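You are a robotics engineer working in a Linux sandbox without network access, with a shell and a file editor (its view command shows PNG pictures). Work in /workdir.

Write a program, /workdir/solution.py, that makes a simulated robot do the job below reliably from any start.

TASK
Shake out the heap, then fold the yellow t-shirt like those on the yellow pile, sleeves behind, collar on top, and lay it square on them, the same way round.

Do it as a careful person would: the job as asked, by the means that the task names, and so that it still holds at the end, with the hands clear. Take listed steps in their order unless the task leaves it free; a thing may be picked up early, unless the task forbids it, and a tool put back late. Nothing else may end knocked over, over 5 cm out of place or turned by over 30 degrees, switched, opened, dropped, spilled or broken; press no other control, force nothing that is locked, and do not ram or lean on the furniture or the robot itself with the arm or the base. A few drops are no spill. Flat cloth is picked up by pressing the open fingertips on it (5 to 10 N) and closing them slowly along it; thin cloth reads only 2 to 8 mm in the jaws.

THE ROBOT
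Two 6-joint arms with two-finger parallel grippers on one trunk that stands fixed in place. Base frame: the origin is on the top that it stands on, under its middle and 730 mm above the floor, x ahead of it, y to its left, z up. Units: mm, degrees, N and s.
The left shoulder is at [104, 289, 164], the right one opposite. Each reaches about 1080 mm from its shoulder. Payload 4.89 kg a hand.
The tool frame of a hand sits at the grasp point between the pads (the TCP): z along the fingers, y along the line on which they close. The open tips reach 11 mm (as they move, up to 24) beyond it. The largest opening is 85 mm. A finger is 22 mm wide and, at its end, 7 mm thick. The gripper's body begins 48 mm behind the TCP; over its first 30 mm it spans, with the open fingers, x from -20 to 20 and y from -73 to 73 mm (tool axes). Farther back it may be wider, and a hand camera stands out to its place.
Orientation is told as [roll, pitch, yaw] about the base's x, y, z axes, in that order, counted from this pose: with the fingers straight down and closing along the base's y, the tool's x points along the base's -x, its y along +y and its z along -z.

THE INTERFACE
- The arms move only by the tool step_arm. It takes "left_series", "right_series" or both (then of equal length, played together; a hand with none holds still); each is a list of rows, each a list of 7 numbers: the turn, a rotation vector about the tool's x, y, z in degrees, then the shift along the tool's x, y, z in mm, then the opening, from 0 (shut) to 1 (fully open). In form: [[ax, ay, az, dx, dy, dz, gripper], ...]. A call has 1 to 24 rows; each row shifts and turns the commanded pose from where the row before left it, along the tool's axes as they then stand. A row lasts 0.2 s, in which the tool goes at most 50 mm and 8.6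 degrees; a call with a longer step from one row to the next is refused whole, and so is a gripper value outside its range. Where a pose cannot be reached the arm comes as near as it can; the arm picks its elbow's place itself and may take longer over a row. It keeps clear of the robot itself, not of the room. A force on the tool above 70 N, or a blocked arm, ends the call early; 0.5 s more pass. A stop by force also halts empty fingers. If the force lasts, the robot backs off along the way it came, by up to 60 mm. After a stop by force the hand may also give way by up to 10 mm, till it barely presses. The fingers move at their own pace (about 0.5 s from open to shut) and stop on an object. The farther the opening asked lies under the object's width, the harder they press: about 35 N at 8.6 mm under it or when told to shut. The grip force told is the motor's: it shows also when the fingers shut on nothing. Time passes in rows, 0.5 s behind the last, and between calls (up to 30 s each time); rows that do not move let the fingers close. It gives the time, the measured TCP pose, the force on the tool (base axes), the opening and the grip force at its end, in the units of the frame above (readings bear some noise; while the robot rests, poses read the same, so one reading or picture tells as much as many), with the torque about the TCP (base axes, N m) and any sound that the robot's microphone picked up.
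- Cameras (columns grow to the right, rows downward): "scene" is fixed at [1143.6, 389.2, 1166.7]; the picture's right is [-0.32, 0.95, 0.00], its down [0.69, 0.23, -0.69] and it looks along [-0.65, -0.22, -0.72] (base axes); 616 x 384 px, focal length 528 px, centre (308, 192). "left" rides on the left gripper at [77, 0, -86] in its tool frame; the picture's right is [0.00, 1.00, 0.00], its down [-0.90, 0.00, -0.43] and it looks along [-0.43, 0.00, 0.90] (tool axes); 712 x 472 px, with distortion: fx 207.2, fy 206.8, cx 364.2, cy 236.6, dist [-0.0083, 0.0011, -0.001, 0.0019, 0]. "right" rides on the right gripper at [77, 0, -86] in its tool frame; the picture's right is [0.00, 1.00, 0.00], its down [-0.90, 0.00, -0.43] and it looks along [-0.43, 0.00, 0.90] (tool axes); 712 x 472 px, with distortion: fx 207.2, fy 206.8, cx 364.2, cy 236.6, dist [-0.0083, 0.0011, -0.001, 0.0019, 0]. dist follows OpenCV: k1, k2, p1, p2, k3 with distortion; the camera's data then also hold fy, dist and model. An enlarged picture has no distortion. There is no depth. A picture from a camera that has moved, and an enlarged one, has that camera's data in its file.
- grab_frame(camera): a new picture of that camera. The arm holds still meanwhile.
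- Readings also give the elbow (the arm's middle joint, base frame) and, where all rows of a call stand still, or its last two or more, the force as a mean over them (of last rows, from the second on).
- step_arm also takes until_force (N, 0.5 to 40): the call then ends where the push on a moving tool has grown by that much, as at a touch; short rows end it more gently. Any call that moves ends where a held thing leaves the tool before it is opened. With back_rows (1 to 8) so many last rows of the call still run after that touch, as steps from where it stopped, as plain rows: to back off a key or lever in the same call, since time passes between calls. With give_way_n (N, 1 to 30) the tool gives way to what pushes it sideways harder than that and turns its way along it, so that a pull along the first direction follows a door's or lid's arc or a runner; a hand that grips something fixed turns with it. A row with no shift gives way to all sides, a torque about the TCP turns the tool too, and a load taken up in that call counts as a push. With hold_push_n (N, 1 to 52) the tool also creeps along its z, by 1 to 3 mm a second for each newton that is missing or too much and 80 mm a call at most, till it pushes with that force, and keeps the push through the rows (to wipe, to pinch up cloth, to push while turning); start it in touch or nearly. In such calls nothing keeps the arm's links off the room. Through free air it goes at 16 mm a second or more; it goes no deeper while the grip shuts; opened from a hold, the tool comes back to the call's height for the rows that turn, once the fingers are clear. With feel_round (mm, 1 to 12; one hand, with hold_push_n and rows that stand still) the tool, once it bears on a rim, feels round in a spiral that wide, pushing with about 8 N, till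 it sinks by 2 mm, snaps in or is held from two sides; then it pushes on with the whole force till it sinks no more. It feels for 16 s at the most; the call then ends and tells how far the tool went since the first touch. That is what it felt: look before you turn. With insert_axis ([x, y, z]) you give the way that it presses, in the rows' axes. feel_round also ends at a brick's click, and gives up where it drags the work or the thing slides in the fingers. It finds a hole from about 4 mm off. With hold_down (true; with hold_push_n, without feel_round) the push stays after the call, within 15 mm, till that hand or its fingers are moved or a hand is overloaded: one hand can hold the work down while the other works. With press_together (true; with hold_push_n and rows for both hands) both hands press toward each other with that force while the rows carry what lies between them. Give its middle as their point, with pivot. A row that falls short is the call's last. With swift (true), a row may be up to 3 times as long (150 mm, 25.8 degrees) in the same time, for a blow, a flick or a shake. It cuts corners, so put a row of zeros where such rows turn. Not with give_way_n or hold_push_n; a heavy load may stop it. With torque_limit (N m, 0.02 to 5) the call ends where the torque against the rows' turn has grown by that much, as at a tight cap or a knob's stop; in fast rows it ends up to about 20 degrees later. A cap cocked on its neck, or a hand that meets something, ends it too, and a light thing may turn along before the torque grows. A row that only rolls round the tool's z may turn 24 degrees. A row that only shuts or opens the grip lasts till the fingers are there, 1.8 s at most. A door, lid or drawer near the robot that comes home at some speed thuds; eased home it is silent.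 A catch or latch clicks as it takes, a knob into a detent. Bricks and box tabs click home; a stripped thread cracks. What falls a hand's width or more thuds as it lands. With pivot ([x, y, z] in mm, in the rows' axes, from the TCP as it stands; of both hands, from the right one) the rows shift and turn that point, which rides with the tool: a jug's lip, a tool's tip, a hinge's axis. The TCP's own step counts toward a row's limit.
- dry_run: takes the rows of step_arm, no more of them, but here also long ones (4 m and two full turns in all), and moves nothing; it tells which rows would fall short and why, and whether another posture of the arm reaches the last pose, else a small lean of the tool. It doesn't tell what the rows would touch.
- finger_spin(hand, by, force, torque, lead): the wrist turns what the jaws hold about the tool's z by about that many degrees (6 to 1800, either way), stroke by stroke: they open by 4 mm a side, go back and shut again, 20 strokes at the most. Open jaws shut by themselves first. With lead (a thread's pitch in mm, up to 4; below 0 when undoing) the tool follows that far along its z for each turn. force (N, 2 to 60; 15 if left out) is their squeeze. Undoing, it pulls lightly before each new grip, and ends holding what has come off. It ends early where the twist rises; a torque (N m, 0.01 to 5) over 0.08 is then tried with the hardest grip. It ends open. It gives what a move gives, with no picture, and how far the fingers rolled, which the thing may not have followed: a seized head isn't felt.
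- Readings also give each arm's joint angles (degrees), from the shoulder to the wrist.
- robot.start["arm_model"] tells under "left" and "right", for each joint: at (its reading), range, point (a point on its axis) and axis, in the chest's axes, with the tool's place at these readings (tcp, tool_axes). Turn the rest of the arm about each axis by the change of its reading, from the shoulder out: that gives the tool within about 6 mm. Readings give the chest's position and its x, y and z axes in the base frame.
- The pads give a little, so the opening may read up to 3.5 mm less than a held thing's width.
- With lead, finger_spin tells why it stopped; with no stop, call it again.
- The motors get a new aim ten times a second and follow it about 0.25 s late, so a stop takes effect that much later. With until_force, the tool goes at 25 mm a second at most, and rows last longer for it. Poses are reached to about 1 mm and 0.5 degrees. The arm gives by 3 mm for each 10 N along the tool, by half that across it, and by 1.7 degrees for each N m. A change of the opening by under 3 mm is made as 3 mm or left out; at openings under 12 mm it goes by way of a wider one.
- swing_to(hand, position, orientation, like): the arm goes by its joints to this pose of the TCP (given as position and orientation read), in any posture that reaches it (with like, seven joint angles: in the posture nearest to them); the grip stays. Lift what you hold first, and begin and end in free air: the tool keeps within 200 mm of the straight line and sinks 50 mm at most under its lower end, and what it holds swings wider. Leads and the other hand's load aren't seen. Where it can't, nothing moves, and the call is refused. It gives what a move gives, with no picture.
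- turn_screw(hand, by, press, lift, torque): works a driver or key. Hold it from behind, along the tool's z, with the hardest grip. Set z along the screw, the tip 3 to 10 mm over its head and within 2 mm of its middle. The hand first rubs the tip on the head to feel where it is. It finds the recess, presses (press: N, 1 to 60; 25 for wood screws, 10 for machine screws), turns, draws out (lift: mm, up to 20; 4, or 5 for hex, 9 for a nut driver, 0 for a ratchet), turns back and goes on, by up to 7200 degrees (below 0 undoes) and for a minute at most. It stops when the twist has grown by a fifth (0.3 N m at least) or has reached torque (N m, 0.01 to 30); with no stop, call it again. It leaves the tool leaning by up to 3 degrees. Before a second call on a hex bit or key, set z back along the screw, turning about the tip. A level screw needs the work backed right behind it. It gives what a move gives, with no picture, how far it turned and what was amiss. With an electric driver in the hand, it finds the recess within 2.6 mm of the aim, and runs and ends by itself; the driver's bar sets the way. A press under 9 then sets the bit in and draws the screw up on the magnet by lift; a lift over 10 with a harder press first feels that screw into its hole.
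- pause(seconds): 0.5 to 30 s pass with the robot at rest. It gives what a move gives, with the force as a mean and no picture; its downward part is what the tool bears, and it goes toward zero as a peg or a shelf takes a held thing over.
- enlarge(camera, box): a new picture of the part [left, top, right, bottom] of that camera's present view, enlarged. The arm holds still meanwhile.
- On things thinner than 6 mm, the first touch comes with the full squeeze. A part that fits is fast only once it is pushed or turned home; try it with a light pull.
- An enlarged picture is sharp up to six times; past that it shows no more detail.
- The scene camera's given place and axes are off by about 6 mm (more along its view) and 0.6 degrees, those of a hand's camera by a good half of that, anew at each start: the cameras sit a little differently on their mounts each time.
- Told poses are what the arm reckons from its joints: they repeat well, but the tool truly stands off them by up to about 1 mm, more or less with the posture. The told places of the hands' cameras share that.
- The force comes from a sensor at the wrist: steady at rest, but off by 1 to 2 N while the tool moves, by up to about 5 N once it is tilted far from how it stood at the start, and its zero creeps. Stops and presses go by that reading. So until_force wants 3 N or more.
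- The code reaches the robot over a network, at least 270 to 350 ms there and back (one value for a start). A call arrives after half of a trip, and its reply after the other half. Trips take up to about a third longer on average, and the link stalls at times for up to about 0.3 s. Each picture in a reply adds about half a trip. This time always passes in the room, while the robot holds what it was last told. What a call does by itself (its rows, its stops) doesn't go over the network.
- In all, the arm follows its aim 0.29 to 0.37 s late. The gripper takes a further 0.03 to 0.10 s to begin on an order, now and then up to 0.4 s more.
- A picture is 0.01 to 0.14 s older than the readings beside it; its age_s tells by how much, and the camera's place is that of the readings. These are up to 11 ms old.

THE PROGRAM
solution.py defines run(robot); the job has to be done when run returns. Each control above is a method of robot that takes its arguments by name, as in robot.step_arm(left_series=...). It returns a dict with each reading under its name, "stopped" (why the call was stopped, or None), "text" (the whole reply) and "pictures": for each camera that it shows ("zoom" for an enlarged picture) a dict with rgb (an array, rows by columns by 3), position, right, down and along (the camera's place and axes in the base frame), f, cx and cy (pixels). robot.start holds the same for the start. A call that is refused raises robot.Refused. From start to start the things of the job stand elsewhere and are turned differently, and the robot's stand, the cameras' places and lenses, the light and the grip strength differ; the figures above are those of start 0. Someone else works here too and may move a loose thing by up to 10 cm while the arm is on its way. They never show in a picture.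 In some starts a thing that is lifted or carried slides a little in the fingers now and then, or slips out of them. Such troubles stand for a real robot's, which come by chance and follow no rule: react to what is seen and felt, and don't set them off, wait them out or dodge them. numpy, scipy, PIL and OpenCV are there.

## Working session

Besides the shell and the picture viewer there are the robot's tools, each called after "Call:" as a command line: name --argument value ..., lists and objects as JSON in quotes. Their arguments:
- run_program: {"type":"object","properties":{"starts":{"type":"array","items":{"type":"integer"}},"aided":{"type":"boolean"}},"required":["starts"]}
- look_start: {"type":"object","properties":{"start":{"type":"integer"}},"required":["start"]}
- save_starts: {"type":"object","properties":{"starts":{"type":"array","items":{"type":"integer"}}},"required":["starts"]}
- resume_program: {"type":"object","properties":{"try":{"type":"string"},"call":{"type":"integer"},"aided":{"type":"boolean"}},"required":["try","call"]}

Start 0 reads:
t: 0.0
left_position: [563.1, 447.3, 344.4]
left_orientation: [0.0, 0.0, 0.0]
left_contact_force: [0.0, 0.0, 0.0]
left_moment: [0.0, 0.0, 0.0]
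left_finger_gap: 85.3
left_finger_force: 0.0
left_joint angles: [-18.5, -0.8, 0.0, 91.2, 90.3, 90.0, -18.5]
left_elbow: [56.0, 411.1, 589.0]
right_position: [604.8, -82.5, 279.7]
right_orientation: [0.0, 0.0, 0.0]
right_contact_force: [0.0, 0.0, 0.0]
right_moment: [0.0, 0.0, 0.0]
right_finger_gap: 85.3
right_finger_force: 0.0
right_joint angles: [19.7, 18.8, 0.0, 77.7, 96.6, 90.0, 19.7]
right_elbow: [187.1, -367.0, 566.1]
chest position: [-0.0, 0.1, 163.9]
chest axes: [[1.0, 0.0, 0.0], [0.0, 1.0, 0.0], [0.0, 0.0, 1.0]]
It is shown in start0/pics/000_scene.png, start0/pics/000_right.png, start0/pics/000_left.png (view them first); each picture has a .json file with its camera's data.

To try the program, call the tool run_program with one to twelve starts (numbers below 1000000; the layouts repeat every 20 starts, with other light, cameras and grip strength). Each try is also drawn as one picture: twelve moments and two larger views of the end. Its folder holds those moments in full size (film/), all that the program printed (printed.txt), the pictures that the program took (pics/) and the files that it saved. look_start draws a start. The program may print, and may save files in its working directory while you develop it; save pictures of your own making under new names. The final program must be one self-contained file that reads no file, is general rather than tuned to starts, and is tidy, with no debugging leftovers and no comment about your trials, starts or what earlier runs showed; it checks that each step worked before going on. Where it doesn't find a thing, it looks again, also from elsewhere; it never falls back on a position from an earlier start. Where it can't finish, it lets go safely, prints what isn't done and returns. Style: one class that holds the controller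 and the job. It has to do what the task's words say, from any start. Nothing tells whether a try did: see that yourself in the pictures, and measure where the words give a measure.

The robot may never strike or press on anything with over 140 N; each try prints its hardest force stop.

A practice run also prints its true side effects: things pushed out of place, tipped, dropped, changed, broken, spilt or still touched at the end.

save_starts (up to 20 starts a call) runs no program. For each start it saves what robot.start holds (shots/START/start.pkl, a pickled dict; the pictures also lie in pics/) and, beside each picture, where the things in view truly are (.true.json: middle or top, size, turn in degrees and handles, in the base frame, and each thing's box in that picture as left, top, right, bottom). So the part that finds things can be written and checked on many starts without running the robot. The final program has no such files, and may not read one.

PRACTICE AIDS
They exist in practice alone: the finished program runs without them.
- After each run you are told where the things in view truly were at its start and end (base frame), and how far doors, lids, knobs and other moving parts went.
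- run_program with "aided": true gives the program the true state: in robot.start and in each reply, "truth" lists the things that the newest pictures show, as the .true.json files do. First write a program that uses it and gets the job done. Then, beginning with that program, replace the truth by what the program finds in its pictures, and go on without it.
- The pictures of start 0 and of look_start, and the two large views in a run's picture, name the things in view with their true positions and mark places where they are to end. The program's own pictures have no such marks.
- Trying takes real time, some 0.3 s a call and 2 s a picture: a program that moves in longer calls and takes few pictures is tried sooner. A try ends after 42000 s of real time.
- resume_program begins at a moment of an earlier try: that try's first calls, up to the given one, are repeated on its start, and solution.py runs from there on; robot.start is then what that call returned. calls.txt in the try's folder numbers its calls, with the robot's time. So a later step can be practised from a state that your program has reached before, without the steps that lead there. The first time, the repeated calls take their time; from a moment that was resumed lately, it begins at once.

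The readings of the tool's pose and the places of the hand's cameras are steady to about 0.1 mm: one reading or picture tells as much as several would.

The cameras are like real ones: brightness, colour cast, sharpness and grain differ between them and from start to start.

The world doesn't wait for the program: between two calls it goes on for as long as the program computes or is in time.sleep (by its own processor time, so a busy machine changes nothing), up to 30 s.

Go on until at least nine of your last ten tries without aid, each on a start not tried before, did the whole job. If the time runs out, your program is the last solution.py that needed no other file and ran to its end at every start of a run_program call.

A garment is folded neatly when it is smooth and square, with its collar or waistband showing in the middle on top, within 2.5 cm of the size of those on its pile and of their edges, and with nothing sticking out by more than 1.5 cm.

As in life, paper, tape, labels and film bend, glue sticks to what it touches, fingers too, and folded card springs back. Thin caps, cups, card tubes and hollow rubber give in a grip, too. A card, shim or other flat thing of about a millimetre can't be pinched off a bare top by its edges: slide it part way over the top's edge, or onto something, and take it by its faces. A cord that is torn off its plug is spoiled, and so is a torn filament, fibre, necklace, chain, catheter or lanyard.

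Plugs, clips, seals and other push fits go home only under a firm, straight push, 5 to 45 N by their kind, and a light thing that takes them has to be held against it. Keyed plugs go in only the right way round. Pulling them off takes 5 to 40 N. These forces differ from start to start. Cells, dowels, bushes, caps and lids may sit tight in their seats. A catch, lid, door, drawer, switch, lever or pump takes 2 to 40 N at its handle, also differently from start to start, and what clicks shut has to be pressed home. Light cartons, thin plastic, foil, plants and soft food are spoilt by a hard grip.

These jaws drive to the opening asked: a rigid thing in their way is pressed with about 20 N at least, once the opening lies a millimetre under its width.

```bash
cd /workdir; ls -laR . | head -50; cat start0/pics/*.json; nproc; free -g; python3 -V; pip list 2>/dev/null | head -50
```

```text
.:
total 16
drwxr-xr-x  4 agent agent 4096 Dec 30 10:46 .
drwxr-xr-x 22 root  root  4096 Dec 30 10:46 ..
drwxr-xr-x  2 agent agent 4096 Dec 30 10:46 pics
drwxr-xr-x  3 agent agent 4096 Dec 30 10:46 start0

./pics:
total 8
drwxr-xr-x 2 agent agent 4096 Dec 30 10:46 .
drwxr-xr-x 4 agent agent 4096 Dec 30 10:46 ..

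./start0:
total 12
drwxr-xr-x 3 agent agent 4096 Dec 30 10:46 .
drwxr-xr-x 4 agent agent 4096 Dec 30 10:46 ..
drwxr-xr-x 2 agent agent 4096 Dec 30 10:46 pics

./start0/pics:
total 1336
drwxr-xr-x 2 agent agent   4096 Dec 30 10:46 .
drwxr-xr-x 3 agent agent   4096 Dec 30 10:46 ..
-rw-r--r-- 1 agent agent    269 Jan  1  1970 000_left.json
-rw-r--r-- 1 agent agent 485266 Jan  1  1970 000_left.png
-rw-r--r-- 1 agent agent    269 Jan  1  1970 000_right.json
-rw-r--r-- 1 agent agent 477663 Jan  1  1970 000_right.png
-rw-r--r-- 1 agent agent    196 Jan  1  1970 000_scene.json
-rw-r--r-- 1 agent agent 377252 Jan  1  1970 000_scene.png
{"position": [485.3, 447.2, 432.1], "right": [-0.0009, 1.0, -0.0002], "down": [0.9024, 0.0009, 0.431], "along": [0.431, 0.0002, -0.9024], "f": 207.2, "cx": 364.2, "cy": 236.6, "fy": 206.8, "dist": [-0.0083, 0.0011, -0.001, 0.0019, 0], "model": "radial", "age_s": 0.049}{"position": [527.5, -83.8, 365.9], "right": [-0.0003, 1.0, -0.0004], "down": [0.902, 0.0004, 0.4315], "along": [0.4315, -0.0002, -0.902], "f": 207.2, "cx": 364.2, "cy": 236.6, "fy": 206.8, "dist": [-0.0083, 0.0011, -0.001, 0.0019, 0], "model": "radial", "age_s": 0.03}{"position": [1143.6, 389.2, 1166.7], "right": [-0.3199, 0.9475, 0.0], "down": [0.6869, 0.2319, -0.6887], "along": [-0.6526, -0.2203, -0.725], "f": 527.5, "cx": 308.0, "cy": 192.0, "age_s": 0.059}2
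               total        used        free      shared  buff/cache   available
Mem:               3           0           3           0           0           3
Swap:              0           0           0
Python 3.13.15
```

View /workdir/start0/pics/000_scene.png

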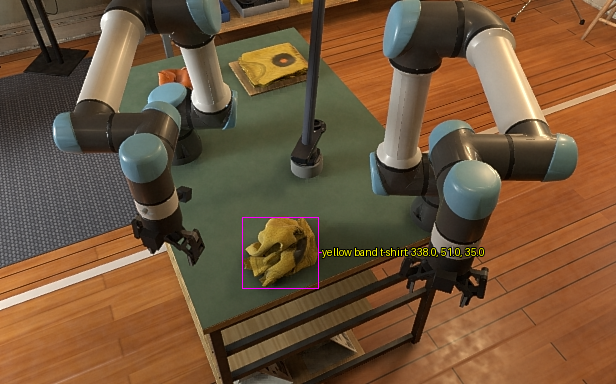

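View /workdir/start0/pics/000_left.png

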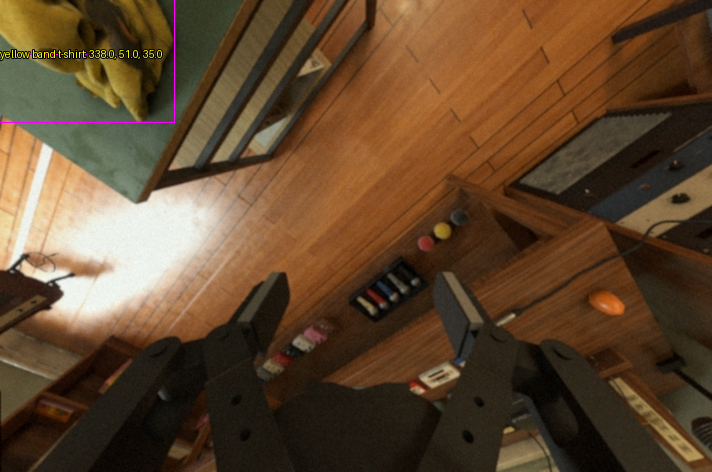

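View /workdir/start0/pics/000_right.png

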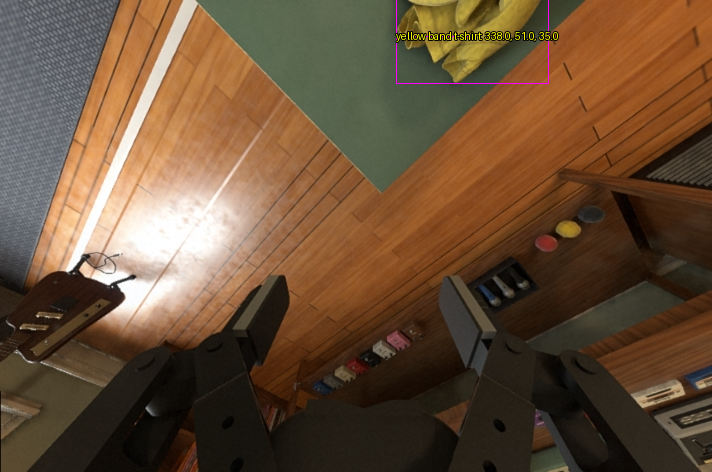

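Call:
save_starts --starts '[0,1,2,3,4,5,6,7,8,9,10,11,12,13,14,15,16,17,18,19]'

```text
shots/0: start.pkl, pics/000_scene.true.json, pics/000_right.true.json, pics/000_left.true.json
shots/1: start.pkl, pics/000_scene.true.json, pics/000_right.true.json, pics/000_left.true.json
shots/2: start.pkl, pics/000_scene.true.json, pics/000_right.true.json, pics/000_left.true.json
shots/3: start.pkl, pics/000_scene.true.json, pics/000_right.true.json, pics/000_left.true.json
shots/4: start.pkl, pics/000_scene.true.json, pics/000_right.true.json, pics/000_left.true.json
shots/5: start.pkl, pics/000_scene.true.json, pics/000_right.true.json, pics/000_left.true.json
shots/6: start.pkl, pics/000_scene.true.json, pics/000_right.true.json, pics/000_left.true.json
shots/7: start.pkl, pics/000_scene.true.json, pics/000_right.true.json, pics/000_left.true.json
shots/8: start.pkl, pics/000_scene.true.json, pics/000_right.true.json, pics/000_left.true.json
shots/9: start.pkl, pics/000_scene.true.json, pics/000_right.true.json, pics/000_left.true.json
shots/10: start.pkl, pics/000_scene.true.json, pics/000_right.true.json, pics/000_left.true.json
shots/11: start.pkl, pics/000_scene.true.json, pics/000_right.true.json, pics/000_left.true.json
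shots/12: start.pkl, pics/000_scene.true.json, pics/000_right.true.json, pics/000_left.true.json
shots/13: start.pkl, pics/000_scene.true.json, pics/000_right.true.json, pics/000_left.true.json
shots/14: start.pkl, pics/000_scene.true.json, pics/000_right.true.json, pics/000_left.true.json
shots/15: start.pkl, pics/000_scene.true.json, pics/000_right.true.json, pics/000_left.true.json
shots/16: start.pkl, pics/000_scene.true.json, pics/000_right.true.json, pics/000_left.true.json
shots/17: start.pkl, pics/000_scene.true.json, pics/000_right.true.json, pics/000_left.true.json
shots/18: start.pkl, pics/000_scene.true.json, pics/000_right.true.json, pics/000_left.true.json
shots/19: start.pkl, pics/000_scene.true.json, pics/000_right.true.json, pics/000_left.true.json
```

Call:
look_start --start 1

```text
t: 0.0
left_position: [542.1, 430.2, 337.2]
left_orientation: [0.0, 0.0, 0.0]
left_contact_force: [0.0, 0.0, 0.0]
left_moment: [0.0, 0.0, 0.0]
left_finger_gap: 85.2
left_finger_force: 0.0
left_joint angles: [-17.3, -3.9, 0.0, 95.2, 91.3, 90.0, -17.3]
left_elbow: [35.0, 405.0, 588.0]
right_position: [553.6, -90.9, 311.3]
right_orientation: [0.1, 0.1, 0.0]
right_contact_force: [0.0, 0.0, 0.0]
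right_moment: [0.0, 0.0, 0.0]
right_finger_gap: 85.2
right_finger_force: 0.0
right_joint angles: [20.6, 11.8, 0.0, 82.1, 93.8, 89.9, 20.6]
right_elbow: [139.0, -383.2, 580.0]
chest position: [0.1, -0.0, 164.0]
chest axes: [[1.0, 0.0002, 0.0], [-0.0002, 1.0, 0.0], [0.0, 0.0, 1.0]]
pictures: runs/002_start1/pics/000_scene.png, runs/002_start1/pics/000_right.png, runs/002_start1/pics/000_left.png
```

```bash
cd /workdir; ls shots/0 shots/0/pics; for i in 0 1 2 3; do cat shots/$i/pics/000_scene.true.json; echo; done; python3 -c "
import pickle
d=pickle.load(open('shots/0/start.pkl','rb'))
for k,v in d.items():
    if k!='pictures': print(k,v)
for k,v in d['pictures'].items(): print(k,{a:b for a,b in v.items() if a!='rgb'})
"
python3 -c "
from PIL import Image
for s in range(0,20,4):
    im=Image.new('RGB',(616*2,384*2))
    for j in range(4):
        im.paste(Image.open(f'shots/{s+j}/pics/000_scene.png'),((j%2)*616,(j//2)*384))
    im.save(f'pics/m{s}.png')
"; python3 -c "
import importlib.metadata as m
print([ (d.metadata['Name'],d.version) for d in m.distributions()])"; which gcc g++ cc clang
```

```text
shots/0:
pics
start.pkl

shots/0/pics:
000_left.json
000_left.png
000_left.true.json
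000_right.json
000_right.png
000_right.true.json
000_scene.json
000_scene.png
000_scene.true.json
{"time_s": 0.0, "things": [{"name": "yellow band t-shirt", "centre": [338.0, 51.0, 35.0], "corners": [[364.0, -50.0, 6.0], [459.0, 47.0, 7.0], [330.0, 144.0, 10.0], [211.0, 56.0, 4.0]], "top_z": 128.0, "own_corners": [[266.0, 15.0, 2.0], [323.0, 68.0, 1.0], [402.0, -27.0, 1.0], [250.0, 84.0, 3.0]], "lies_open": 0.17, "neck": [445.0, 51.0, 2.0], "box": [242, 217, 318, 288]}]}
{"time_s": 0.0, "things": [{"name": "yellow band t-shirt", "centre": [352.0, 51.0, 35.0], "corners": [[441.0, -18.0, 11.0], [468.0, 82.0, 7.0], [316.0, 138.0, 10.0], [228.0, 19.0, 4.0]], "top_z": 128.0, "own_corners": [[293.0, -4.0, 2.0], [332.0, 63.0, 1.0], [434.0, -5.0, 1.0], [257.0, 57.0, 3.0]], "lies_open": 0.17, "neck": [453.0, 82.0, 2.0], "box": [192, 262, 288, 363]}]}
{"time_s": 0.0, "things": [{"name": "yellow band t-shirt", "centre": [348.0, 211.0, 35.0], "corners": [[404.0, 122.0, 6.0], [464.0, 244.0, 7.0], [312.0, 297.0, 10.0], [225.0, 176.0, 4.0]], "top_z": 128.0, "own_corners": [[291.0, 154.0, 2.0], [329.0, 223.0, 1.0], [432.0, 156.0, 1.0], [254.0, 215.0, 3.0]], "lies_open": 0.17, "neck": [449.0, 244.0, 2.0], "box": [286, 241, 422, 353]}]}
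{"time_s": 0.0, "things": [{"name": "yellow band t-shirt", "centre": [386.0, 165.0, 35.0], "corners": [[421.0, 67.0, 6.0], [506.0, 174.0, 7.0], [368.0, 257.0, 10.0], [258.0, 157.0, 4.0]], "top_z": 128.0, "own_corners": [[318.0, 121.0, 2.0], [369.0, 181.0, 1.0], [457.0, 94.0, 1.0], [294.0, 189.0, 3.0]], "lies_open": 0.17, "neck": [492.0, 176.0, 2.0], "box": [178, 223, 284, 322]}]}
stopped None
text t: 0.0
left_position: [563.1, 447.3, 344.4]
left_orientation: [0.0, 0.0, 0.0]
left_contact_force: [0.0, 0.0, 0.0]
left_moment: [0.0, 0.0, 0.0]
left_finger_gap: 85.3
left_finger_force: 0.0
left_joint angles: [-18.5, -0.8, 0.0, 91.2, 90.3, 90.0, -18.5]
left_elbow: [56.0, 411.1, 589.0]
right_position: [604.8, -82.5, 279.7]
right_orientation: [0.0, 0.0, 0.0]
right_contact_force: [0.0, 0.0, 0.0]
right_moment: [0.0, 0.0, 0.0]
right_finger_gap: 85.3
right_finger_force: 0.0
right_joint angles: [19.7, 18.8, 0.0, 77.7, 96.6, 90.0, 19.7]
right_elbow: [187.1, -367.0, 566.1]
chest position: [-0.0, 0.1, 163.9]
chest axes: [[1.0, 0.0, 0.0], [0.0, 1.0, 0.0], [0.0, 0.0, 1.0]]
t 0.0
left_position [563.1, 447.3, 344.4]
left_orientation [0.0, 0.0, 0.0]
left_contact_force [0.0, 0.0, 0.0]
left_moment [0.0, 0.0, 0.0]
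left_finger_gap 85.3
left_finger_force 0.0
left_joint angles [-18.5, -0.8, 0.0, 91.2, 90.3, 90.0, -18.5]
left_elbow [56.0, 411.1, 589.0]
right_position [604.8, -82.5, 279.7]
right_orientation [0.0, 0.0, 0.0]
right_contact_force [0.0, 0.0, 0.0]
right_moment [0.0, 0.0, 0.0]
right_finger_gap 85.3
right_finger_force 0.0
right_joint angles [19.7, 18.8, 0.0, 77.7, 96.6, 90.0, 19.7]
right_elbow [187.1, -367.0, 566.1]
chest position [-0.0, 0.1, 163.9]
chest axes [[1.0, 0.0, 0.0], [0.0, 1.0, 0.0], [0.0, 0.0, 1.0]]
arm_model {'left': {'at': [-18.53, -0.83, 0.0, 91.16, 90.33, 90.0, -18.5], 'range': [[-170.0, 170.0], [-95.0, 112.0], [0.0, 0.0], [2.0, 164.0], [-66.0, 273.0], [-170.0, 170.0], [-175.0, 175.0]], 'point': [[60.0, 420.0, 0.0], [103.9, 289.2, 0.0], [103.9, 289.2, 0.0], [56.4, 411.4, 425.0], [428.1, 536.0, 422.7], [468.4, 415.6, 422.7], [563.2, 447.3, 322.7]], 'axis': [[0.0, 0.0, -1.0], [-0.3178, 0.9482, 0.0], [0.0, 0.0, 0.0], [-0.3178, 0.9482, 0.0], [0.3178, -0.9482, 0.0], [0.9482, 0.3178, 0.0], [0.0, 0.0001, 1.0]], 'slides': [False, False, False, False, False, False, False], 'tcp': [563.2, 447.3, 180.7], 'tool_axes': [[-1.0, -0.0005, 0.0], [-0.0005, 1.0, -0.0001], [0.0, -0.0001, -1.0]]}, 'right': {'at': [19.71, 18.83, 0.0, 77.72, 96.58, 90.01, 19.71], 'range': [[-170.0, 170.0], [-95.0, 112.0], [0.0, 0.0], [2.0, 164.0], [-66.0, 273.0], [-170.0, 170.0], [-175.0, 175.0]], 'point': [[60.0, -420.0, 0.0], [13.5, -290.1, 0.0], [13.5, -290.1, 0.0], [186.8, -367.1, 402.3], [553.4, -235.8, 357.6], [510.6, -116.2, 357.6], [604.8, -82.5, 257.6]], 'axis': [[0.0, 0.0, 1.0], [-0.3373, 0.9414, 0.0], [0.0, 0.0, 0.0], [-0.3373, 0.9414, 0.0], [0.3373, -0.9414, 0.0], [-0.9414, -0.3373, -0.0006], [0.0006, 0.0, -1.0]], 'slides': [False, False, False, False, False, False, False], 'tcp': [604.8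, -82.5, 115.6], 'tool_axes': [[-1.0, 0.0, -0.0006], [0.0, 1.0, 0.0], [0.0006, 0.0, -1.0]]}}
scene {'position': array([1143.6,  389.2, 1166.7]), 'right': array([-0.3199,  0.9475,  0.    ]), 'down': array([ 0.6869,  0.2319, -0.6887]), 'along': array([-0.6526, -0.2203, -0.725 ]), 'f': 527.5, 'cx': 308.0, 'cy': 192.0, 'age_s': 0.059}
right {'position': array([527.5, -83.8, 365.9]), 'right': array([-3.e-04,  1.e+00, -4.e-04]), 'down': array([9.020e-01, 4.000e-04, 4.315e-01]), 'along': array([ 4.315e-01, -2.000e-04, -9.020e-01]), 'f': 207.2, 'cx': 364.2, 'cy': 236.6, 'fy': 206.8, 'dist': array([-0.0083,  0.0011, -0.001 ,  0.0019,  0.    ]), 'model': 'radial', 'age_s': 0.03}
left {'position': array([485.3, 447.2, 432.1]), 'right': array([-9.e-04,  1.e+00, -2.e-04]), 'down': array([9.024e-01, 9.000e-04, 4.310e-01]), 'along': array([ 4.310e-01,  2.000e-04, -9.024e-01]), 'f': 207.2, 'cx': 364.2, 'cy': 236.6, 'fy': 206.8, 'dist': array([-0.0083,  0.0011, -0.001 ,  0.0019,  0.    ]), 'model': 'radial', 'age_s': 0.049}
[('opencv-python-headless', '4.12.0.88'), ('PyOpenGL', '3.1.10'), ('scipy', '1.16.1'), ('pillow', '12.3.0'), ('fsspec', '2024.12.0'), ('numpy', '2.3.5'), ('absl-py', '2.2.2'), ('glfw', '2.10.0'), ('mujoco', '3.10.0'), ('etils', '1.12.0'), ('typing_extensions', '4.15.0'), ('importlib_resources', '6.4.4'), ('zipp', '3.21.0')]which: no gcc in (/usr/local/sbin:/usr/local/bin:/usr/sbin:/usr/bin:/sbin:/bin)
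which: no g++ in (/usr/local/sbin:/usr/local/bin:/usr/sbin:/usr/bin:/sbin:/bin)
which: no cc in (/usr/local/sbin:/usr/local/bin:/usr/sbin:/usr/bin:/sbin:/bin)
which: no clang in (/usr/local/sbin:/usr/local/bin:/usr/sbin:/usr/bin:/sbin:/bin)
```

View /workdir/pics/m0.png

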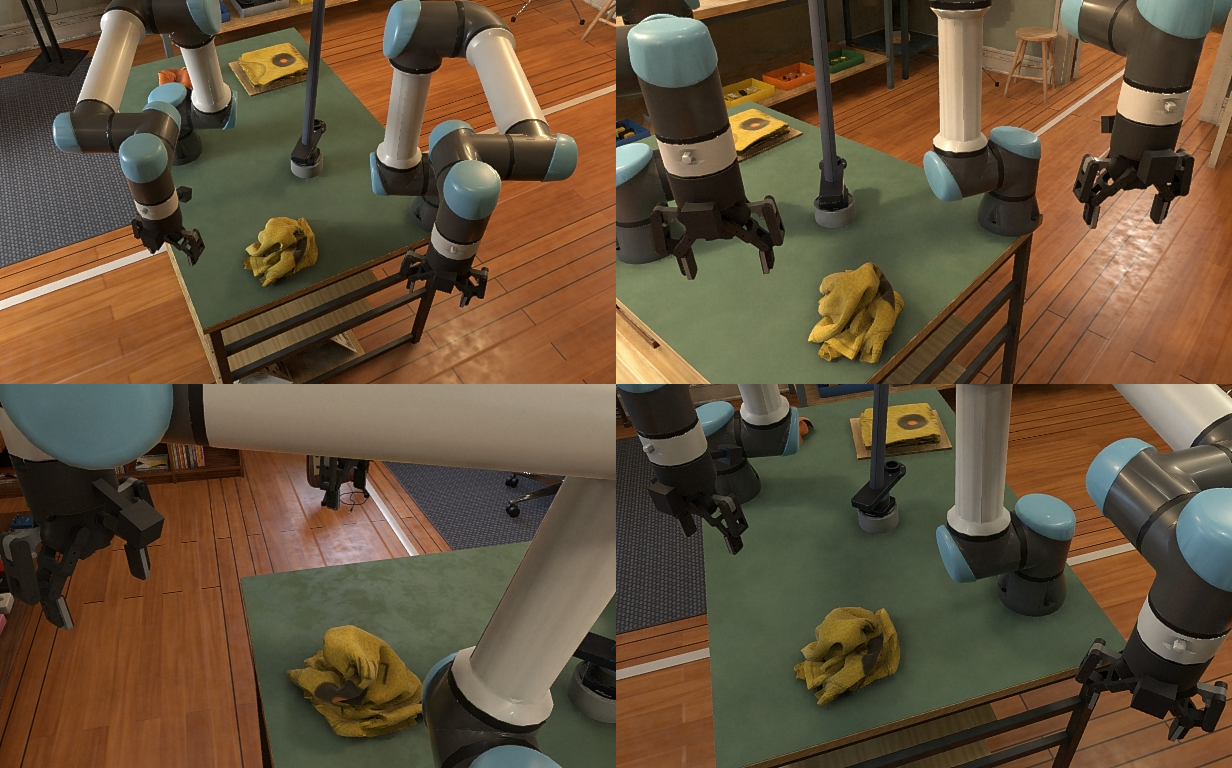

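View /workdir/pics/m4.png

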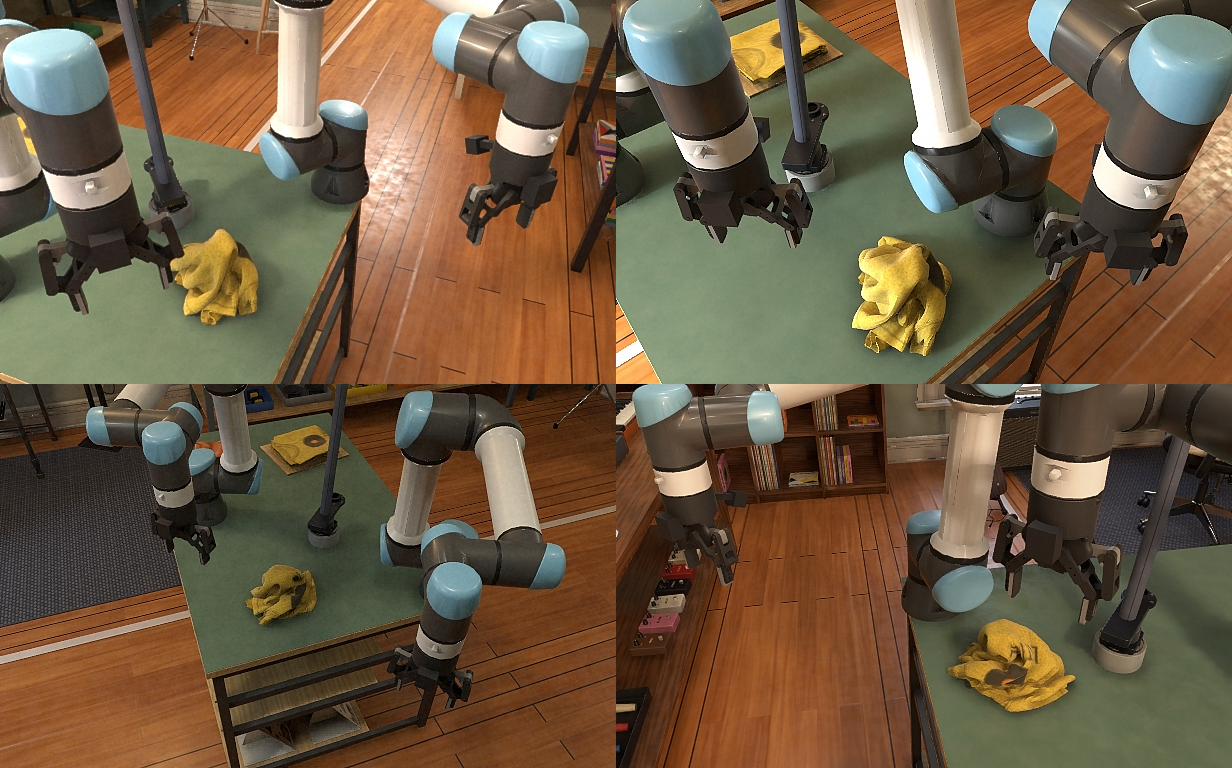

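View /workdir/pics/m8.png

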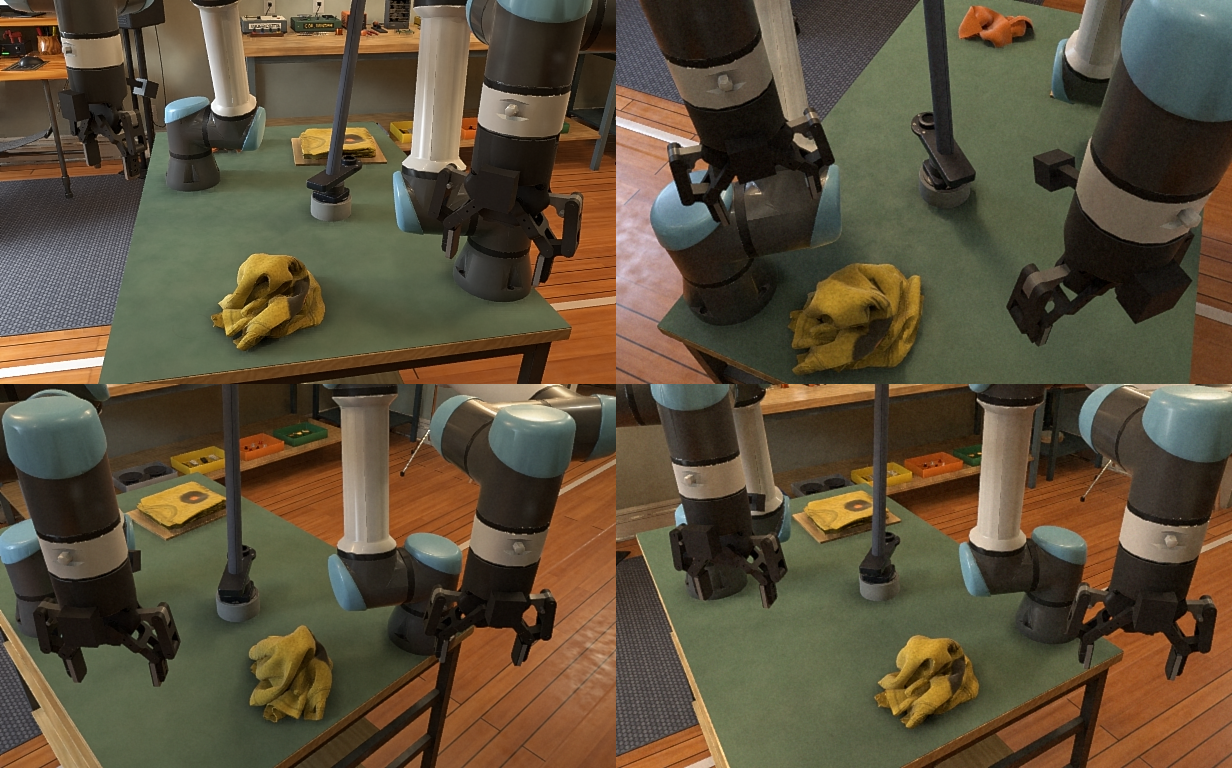

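View /workdir/pics/m12.png

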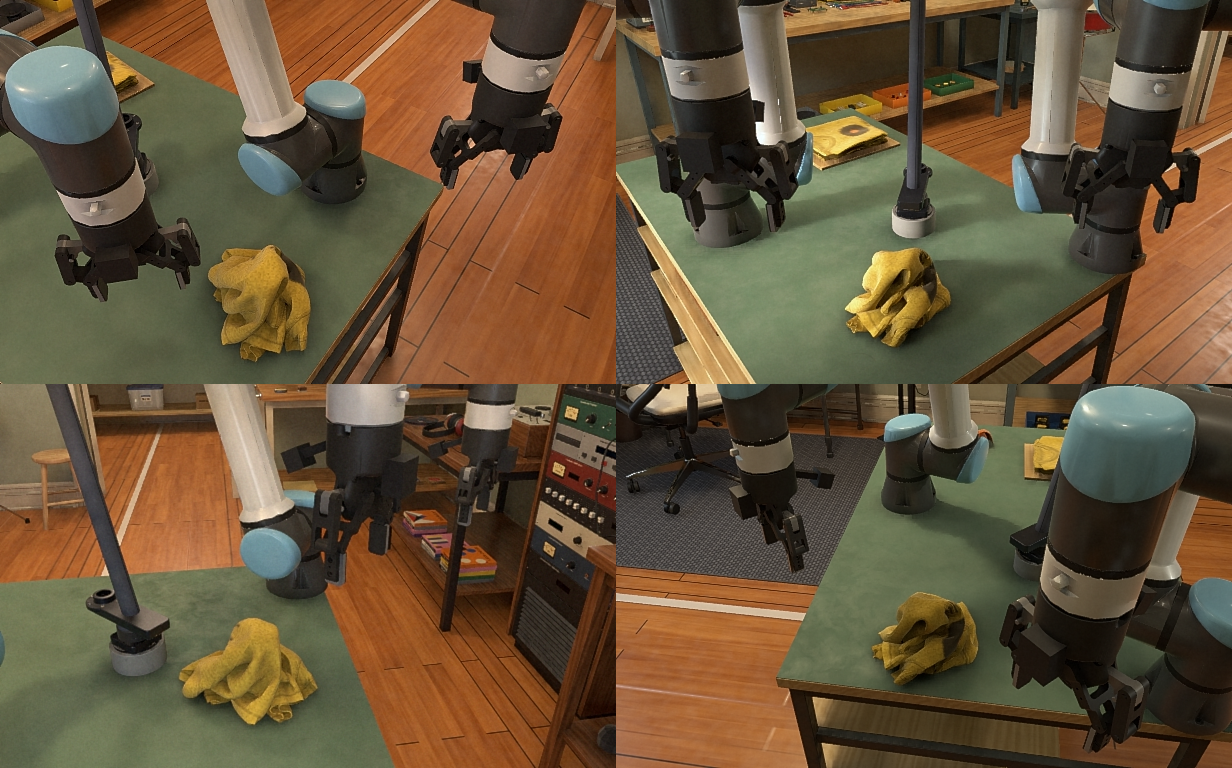

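View /workdir/pics/m16.png

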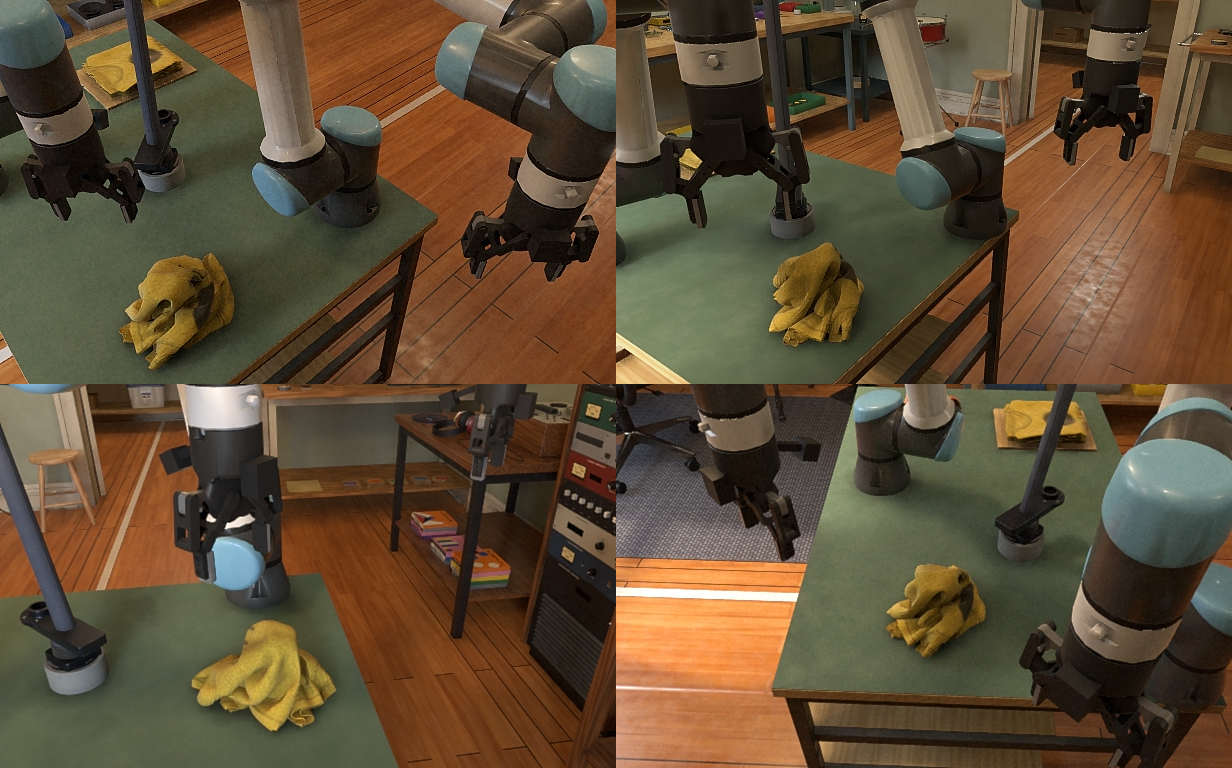

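```bash
cd /workdir; mkdir -p dev; cat > dev/cam.py <<'E'
import numpy as np, cv2, json, pickle
def project(pic,P):
    P=np.asarray(P,float); d=P-np.asarray(pic['position'])
    z=d@np.asarray(pic['along']); x=d@np.asarray(pic['right'])/z; y=d@np.asarray(pic['down'])/z
    if 'dist' in pic and pic['dist'] is not None:
        k1,k2,p1,p2,k3=pic['dist']; r=x*x+y*y; g=1+k1*r+k2*r*r+k3*r**3
        x,y=x*g+2*p1*x*y+p2*(r+2*x*x), y*g+p1*(r+2*y*y)+2*p2*x*y
    u=pic['f']*x+pic['cx']; v=pic.get('fy',pic['f'])*y+pic['cy']
    u=np.where(z>1,u,-1e4); v=np.where(z>1,v,-1e4)
    return np.stack([u,v],-1)
def top(pic,x0,x1,y0,y1,s,z=0):
    # image: up = +x, left = +y
    xs=np.arange(x1,x0,-s); ys=np.arange(y1,y0,-s)
    X,Y=np.meshgrid(xs,ys,indexing='ij')
    uv=project(pic,np.stack([X,Y,np.full_like(X,z,dtype=float)],-1)).astype(np.float32)
    return cv2.remap(np.asarray(pic['rgb']),uv[...,0],uv[...,1],cv2.INTER_LINEAR)
def grid(im,x0,x1,y0,y1,s,step=200):
    im=im.copy()
    for x in range(int(np.ceil(x0/step))*step,int(x1)+1,step):
        r=int((x1-x)/s); cv2.line(im,(0,r),(im.shape[1],r),(255,255,255) if x==0 else (140,140,140),1); cv2.putText(im,str(x),(2,r-2),0,0.35,(255,255,0))
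    for y in range(int(np.ceil(y0/step))*step,int(y1)+1,step):
        c=int((y1-y)/s); cv2.line(im,(c,0),(c,im.shape[0]),(255,255,255) if y==0 else (140,140,140),1); cv2.putText(im,str(y),(c+2,10),0,0.35,(255,255,0))
    return im
def load(png):
    from PIL import Image
    p=json.load(open(png[:-4]+'.json')); p['rgb']=np.array(Image.open(png).convert('RGB')); return p
def save(name,im):
    from PIL import Image
    Image.fromarray(im).save(name)
E
cd /workdir; python3 -c "
import sys; sys.path.insert(0,'dev')
from cam import *
ims=[]
for s in range(20):
    d=pickle.load(open(f'shots/{s}/start.pkl','rb'))
    p=d['pictures']['scene']; print(s,p['position'],p['f'],p['rgb'].shape,d['pictures']['left']['f'],d['pictures']['left']['rgb'].shape,d['left_position'],d['right_position'],d['arm_model']['left']['point'][0], d['chest position'])
    t=json.load(open(f'shots/{s}/pics/000_scene.true.json'))['things']; print('   ',[(a['name'],a['centre']) for a in t])
    b=(-1200,800,-1200,800,4)
    im=grid(top(p,*b),*b); cv2.putText(im,str(s),(30,40),0,1,(255,255,255),2);ims.append(im)
for k,sel in enumerate([[0,1,3,6,8,9],[10,11,13,15,16,19]]):
    save(f'pics/top{k}.png',np.vstack([np.hstack([ims[i] for i in sel[:3]]),np.hstack([ims[i] for i in sel[3:]])]))
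"
```

```text
0 [1143.6  389.2 1166.7] 527.5 (384, 616, 3) 207.2 (472, 712, 3) [563.1, 447.3, 344.4] [604.8, -82.5, 279.7] [60.0, 420.0, 0.0] [-0.0, 0.1, 163.9]
    [('yellow band t-shirt', [338.0, 51.0, 35.0])]
1 [1093.7  100.9  740.3] 527.5 (384, 616, 3) 207.2 (472, 712, 3) [542.1, 430.2, 337.2] [553.6, -90.9, 311.3] [60.0, 420.0, 0.0] [0.1, -0.0, 164.0]
    [('yellow band t-shirt', [352.0, 51.0, 35.0])]
2 [ 69.9 763.6 692. ] 527.5 (384, 616, 3) 207.2 (472, 712, 3) [470.0, 529.4, 373.6] [473.3, 38.6, 269.6] [60.0, 420.0, 0.0] [0.1, -0.2, 163.8]
    [('yellow band t-shirt', [348.0, 211.0, 35.0])]
3 [867.2 568.6 846.7] 527.5 (384, 616, 3) 207.2 (472, 712, 3) [476.5, 643.3, 297.0] [474.6, 6.8, 322.2] [60.0, 420.0, 0.0] [0.1, -0.0, 163.9]
    [('yellow band t-shirt', [386.0, 165.0, 35.0])]
4 [1016.1 -114.6  819.8] 527.5 (384, 616, 3) 207.2 (472, 712, 3) [601.1, 390.1, 300.4] [544.9, -133.3, 349.6] [60.0, 420.0, 0.0] [-0.0, -0.2, 164.0]
    [('yellow band t-shirt', [248.0, 34.0, 35.0])]
5 [755.2 301.2 812.4] 527.5 (384, 616, 3) 207.2 (472, 712, 3) [411.4, 468.3, 311.7] [383.0, 66.1, 301.1] [60.0, 420.0, 0.0] [0.1, -0.1, 164.1]
    [('yellow band t-shirt', [279.0, 225.0, 35.0])]
6 [1208.3  514.2 1129.2] 527.5 (384, 616, 3) 207.2 (472, 712, 3) [636.5, 483.0, 299.2] [553.4, -90.3, 351.3] [60.0, 420.0, 0.0] [0.2, -0.1, 163.8]
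    [('yellow band t-shirt', [298.0, 10.0, 35.0])]
7 [897.8 149.4 759. ] 527.5 (384, 616, 3) 207.2 (472, 712, 3) [387.6, -27.8, 370.2] [496.3, -580.2, 268.3] [60.0, 420.0, 0.0] [0.2, 0.1, 164.3]
    [('yellow band t-shirt', [180.0, -155.0, 35.0])]
8 [990.6 610.2 604.5] 527.5 (384, 616, 3) 207.2 (472, 712, 3) [488.1, 508.3, 303.0] [558.7, -44.1, 306.5] [60.0, 420.0, 0.0] [0.1, 0.2, 164.1]
    [('yellow band t-shirt', [390.0, 124.0, 35.0])]
9 [ 622.8 -301.7  782.4] 527.5 (384, 616, 3) 207.2 (472, 712, 3) [466.2, -87.5, 366.2] [229.5, -313.1, 361.3] [60.0, 420.0, 0.0] [0.2, 0.2, 163.9]
    [('yellow band t-shirt', [213.0, -245.0, 35.0])]
10 [985.  221.5 751. ] 527.5 (384, 616, 3) 207.2 (472, 712, 3) [475.3, 409.1, 307.8] [560.8, -16.4, 329.2] [60.0, 420.0, 0.0] [-0.0, 0.1, 163.9]
    [('yellow band t-shirt', [225.0, 145.0, 35.0])]
11 [1085.7  345.9  724.7] 527.5 (384, 616, 3) 207.2 (472, 712, 3) [580.4, 479.5, 326.6] [560.6, -21.1, 340.7] [60.0, 420.0, 0.0] [0.0, 0.1, 164.1]
    [('yellow band t-shirt', [320.0, 197.0, 35.0])]
12 [848.7 222.5 814. ] 527.5 (384, 616, 3) 207.2 (472, 712, 3) [419.4, 527.4, 344.8] [466.0, 92.8, 287.1] [60.0, 420.0, 0.0] [0.1, 0.1, 164.0]
    [('yellow band t-shirt', [337.0, 233.0, 35.0])]
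13 [1047.7  141.7  664.2] 527.5 (384, 616, 3) 207.2 (472, 712, 3) [466.3, 312.5, 323.5] [544.9, -133.4, 343.4] [60.0, 420.0, 0.0] [-0.0, 0.0, 164.0]
    [('yellow band t-shirt', [269.0, 9.0, 35.0])]
14 [ 735.  -483.9  610.3] 527.5 (384, 616, 3) 207.2 (472, 712, 3) [458.0, 418.9, 275.5] [474.8, -21.8, 356.5] [60.0, 420.0, 0.0] [-0.0, -0.0, 164.0]
    [('yellow band t-shirt', [219.0, 64.0, 35.0])]
15 [773.6 604.4 746.4] 527.5 (384, 616, 3) 207.2 (472, 712, 3) [485.5, 436.7, 331.4] [559.3, -43.8, 267.2] [60.0, 420.0, 0.0] [0.1, -0.0, 163.9]
    [('yellow band t-shirt', [342.0, 48.0, 35.0])]
16 [864.1 376.1 830. ] 527.5 (384, 616, 3) 207.2 (472, 712, 3) [446.1, 620.1, 288.1] [384.0, 60.3, 296.9] [60.0, 420.0, 0.0] [-0.0, -0.1, 163.9]
    [('yellow band t-shirt', [350.0, 123.0, 35.0])]
17 [1097.6   81.2  611.3] 527.5 (384, 616, 3) 207.2 (472, 712, 3) [412.5, 500.1, 306.5] [561.0, -9.7, 333.8] [60.0, 420.0, 0.0] [-0.1, 0.0, 164.0]
    [('yellow band t-shirt', [302.0, 49.0, 35.0])]
18 [ 770.3 -372.1  603.1] 527.5 (384, 616, 3) 207.2 (472, 712, 3) [511.7, 503.9, 351.5] [388.4, 20.0, 339.6] [60.0, 420.0, 0.0] [0.1, -0.0, 163.9]
    [('yellow band t-shirt', [295.0, 164.0, 35.0])]
19 [778.6 512.6 801. ] 527.5 (384, 616, 3) 207.2 (472, 712, 3) [479.1, 421.5, 327.8] [560.2, -30.3, 336.9] [60.0, 420.0, 0.0] [-0.0, -0.0, 164.1]
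    [('yellow band t-shirt', [274.0, 18.0, 35.0])]
```

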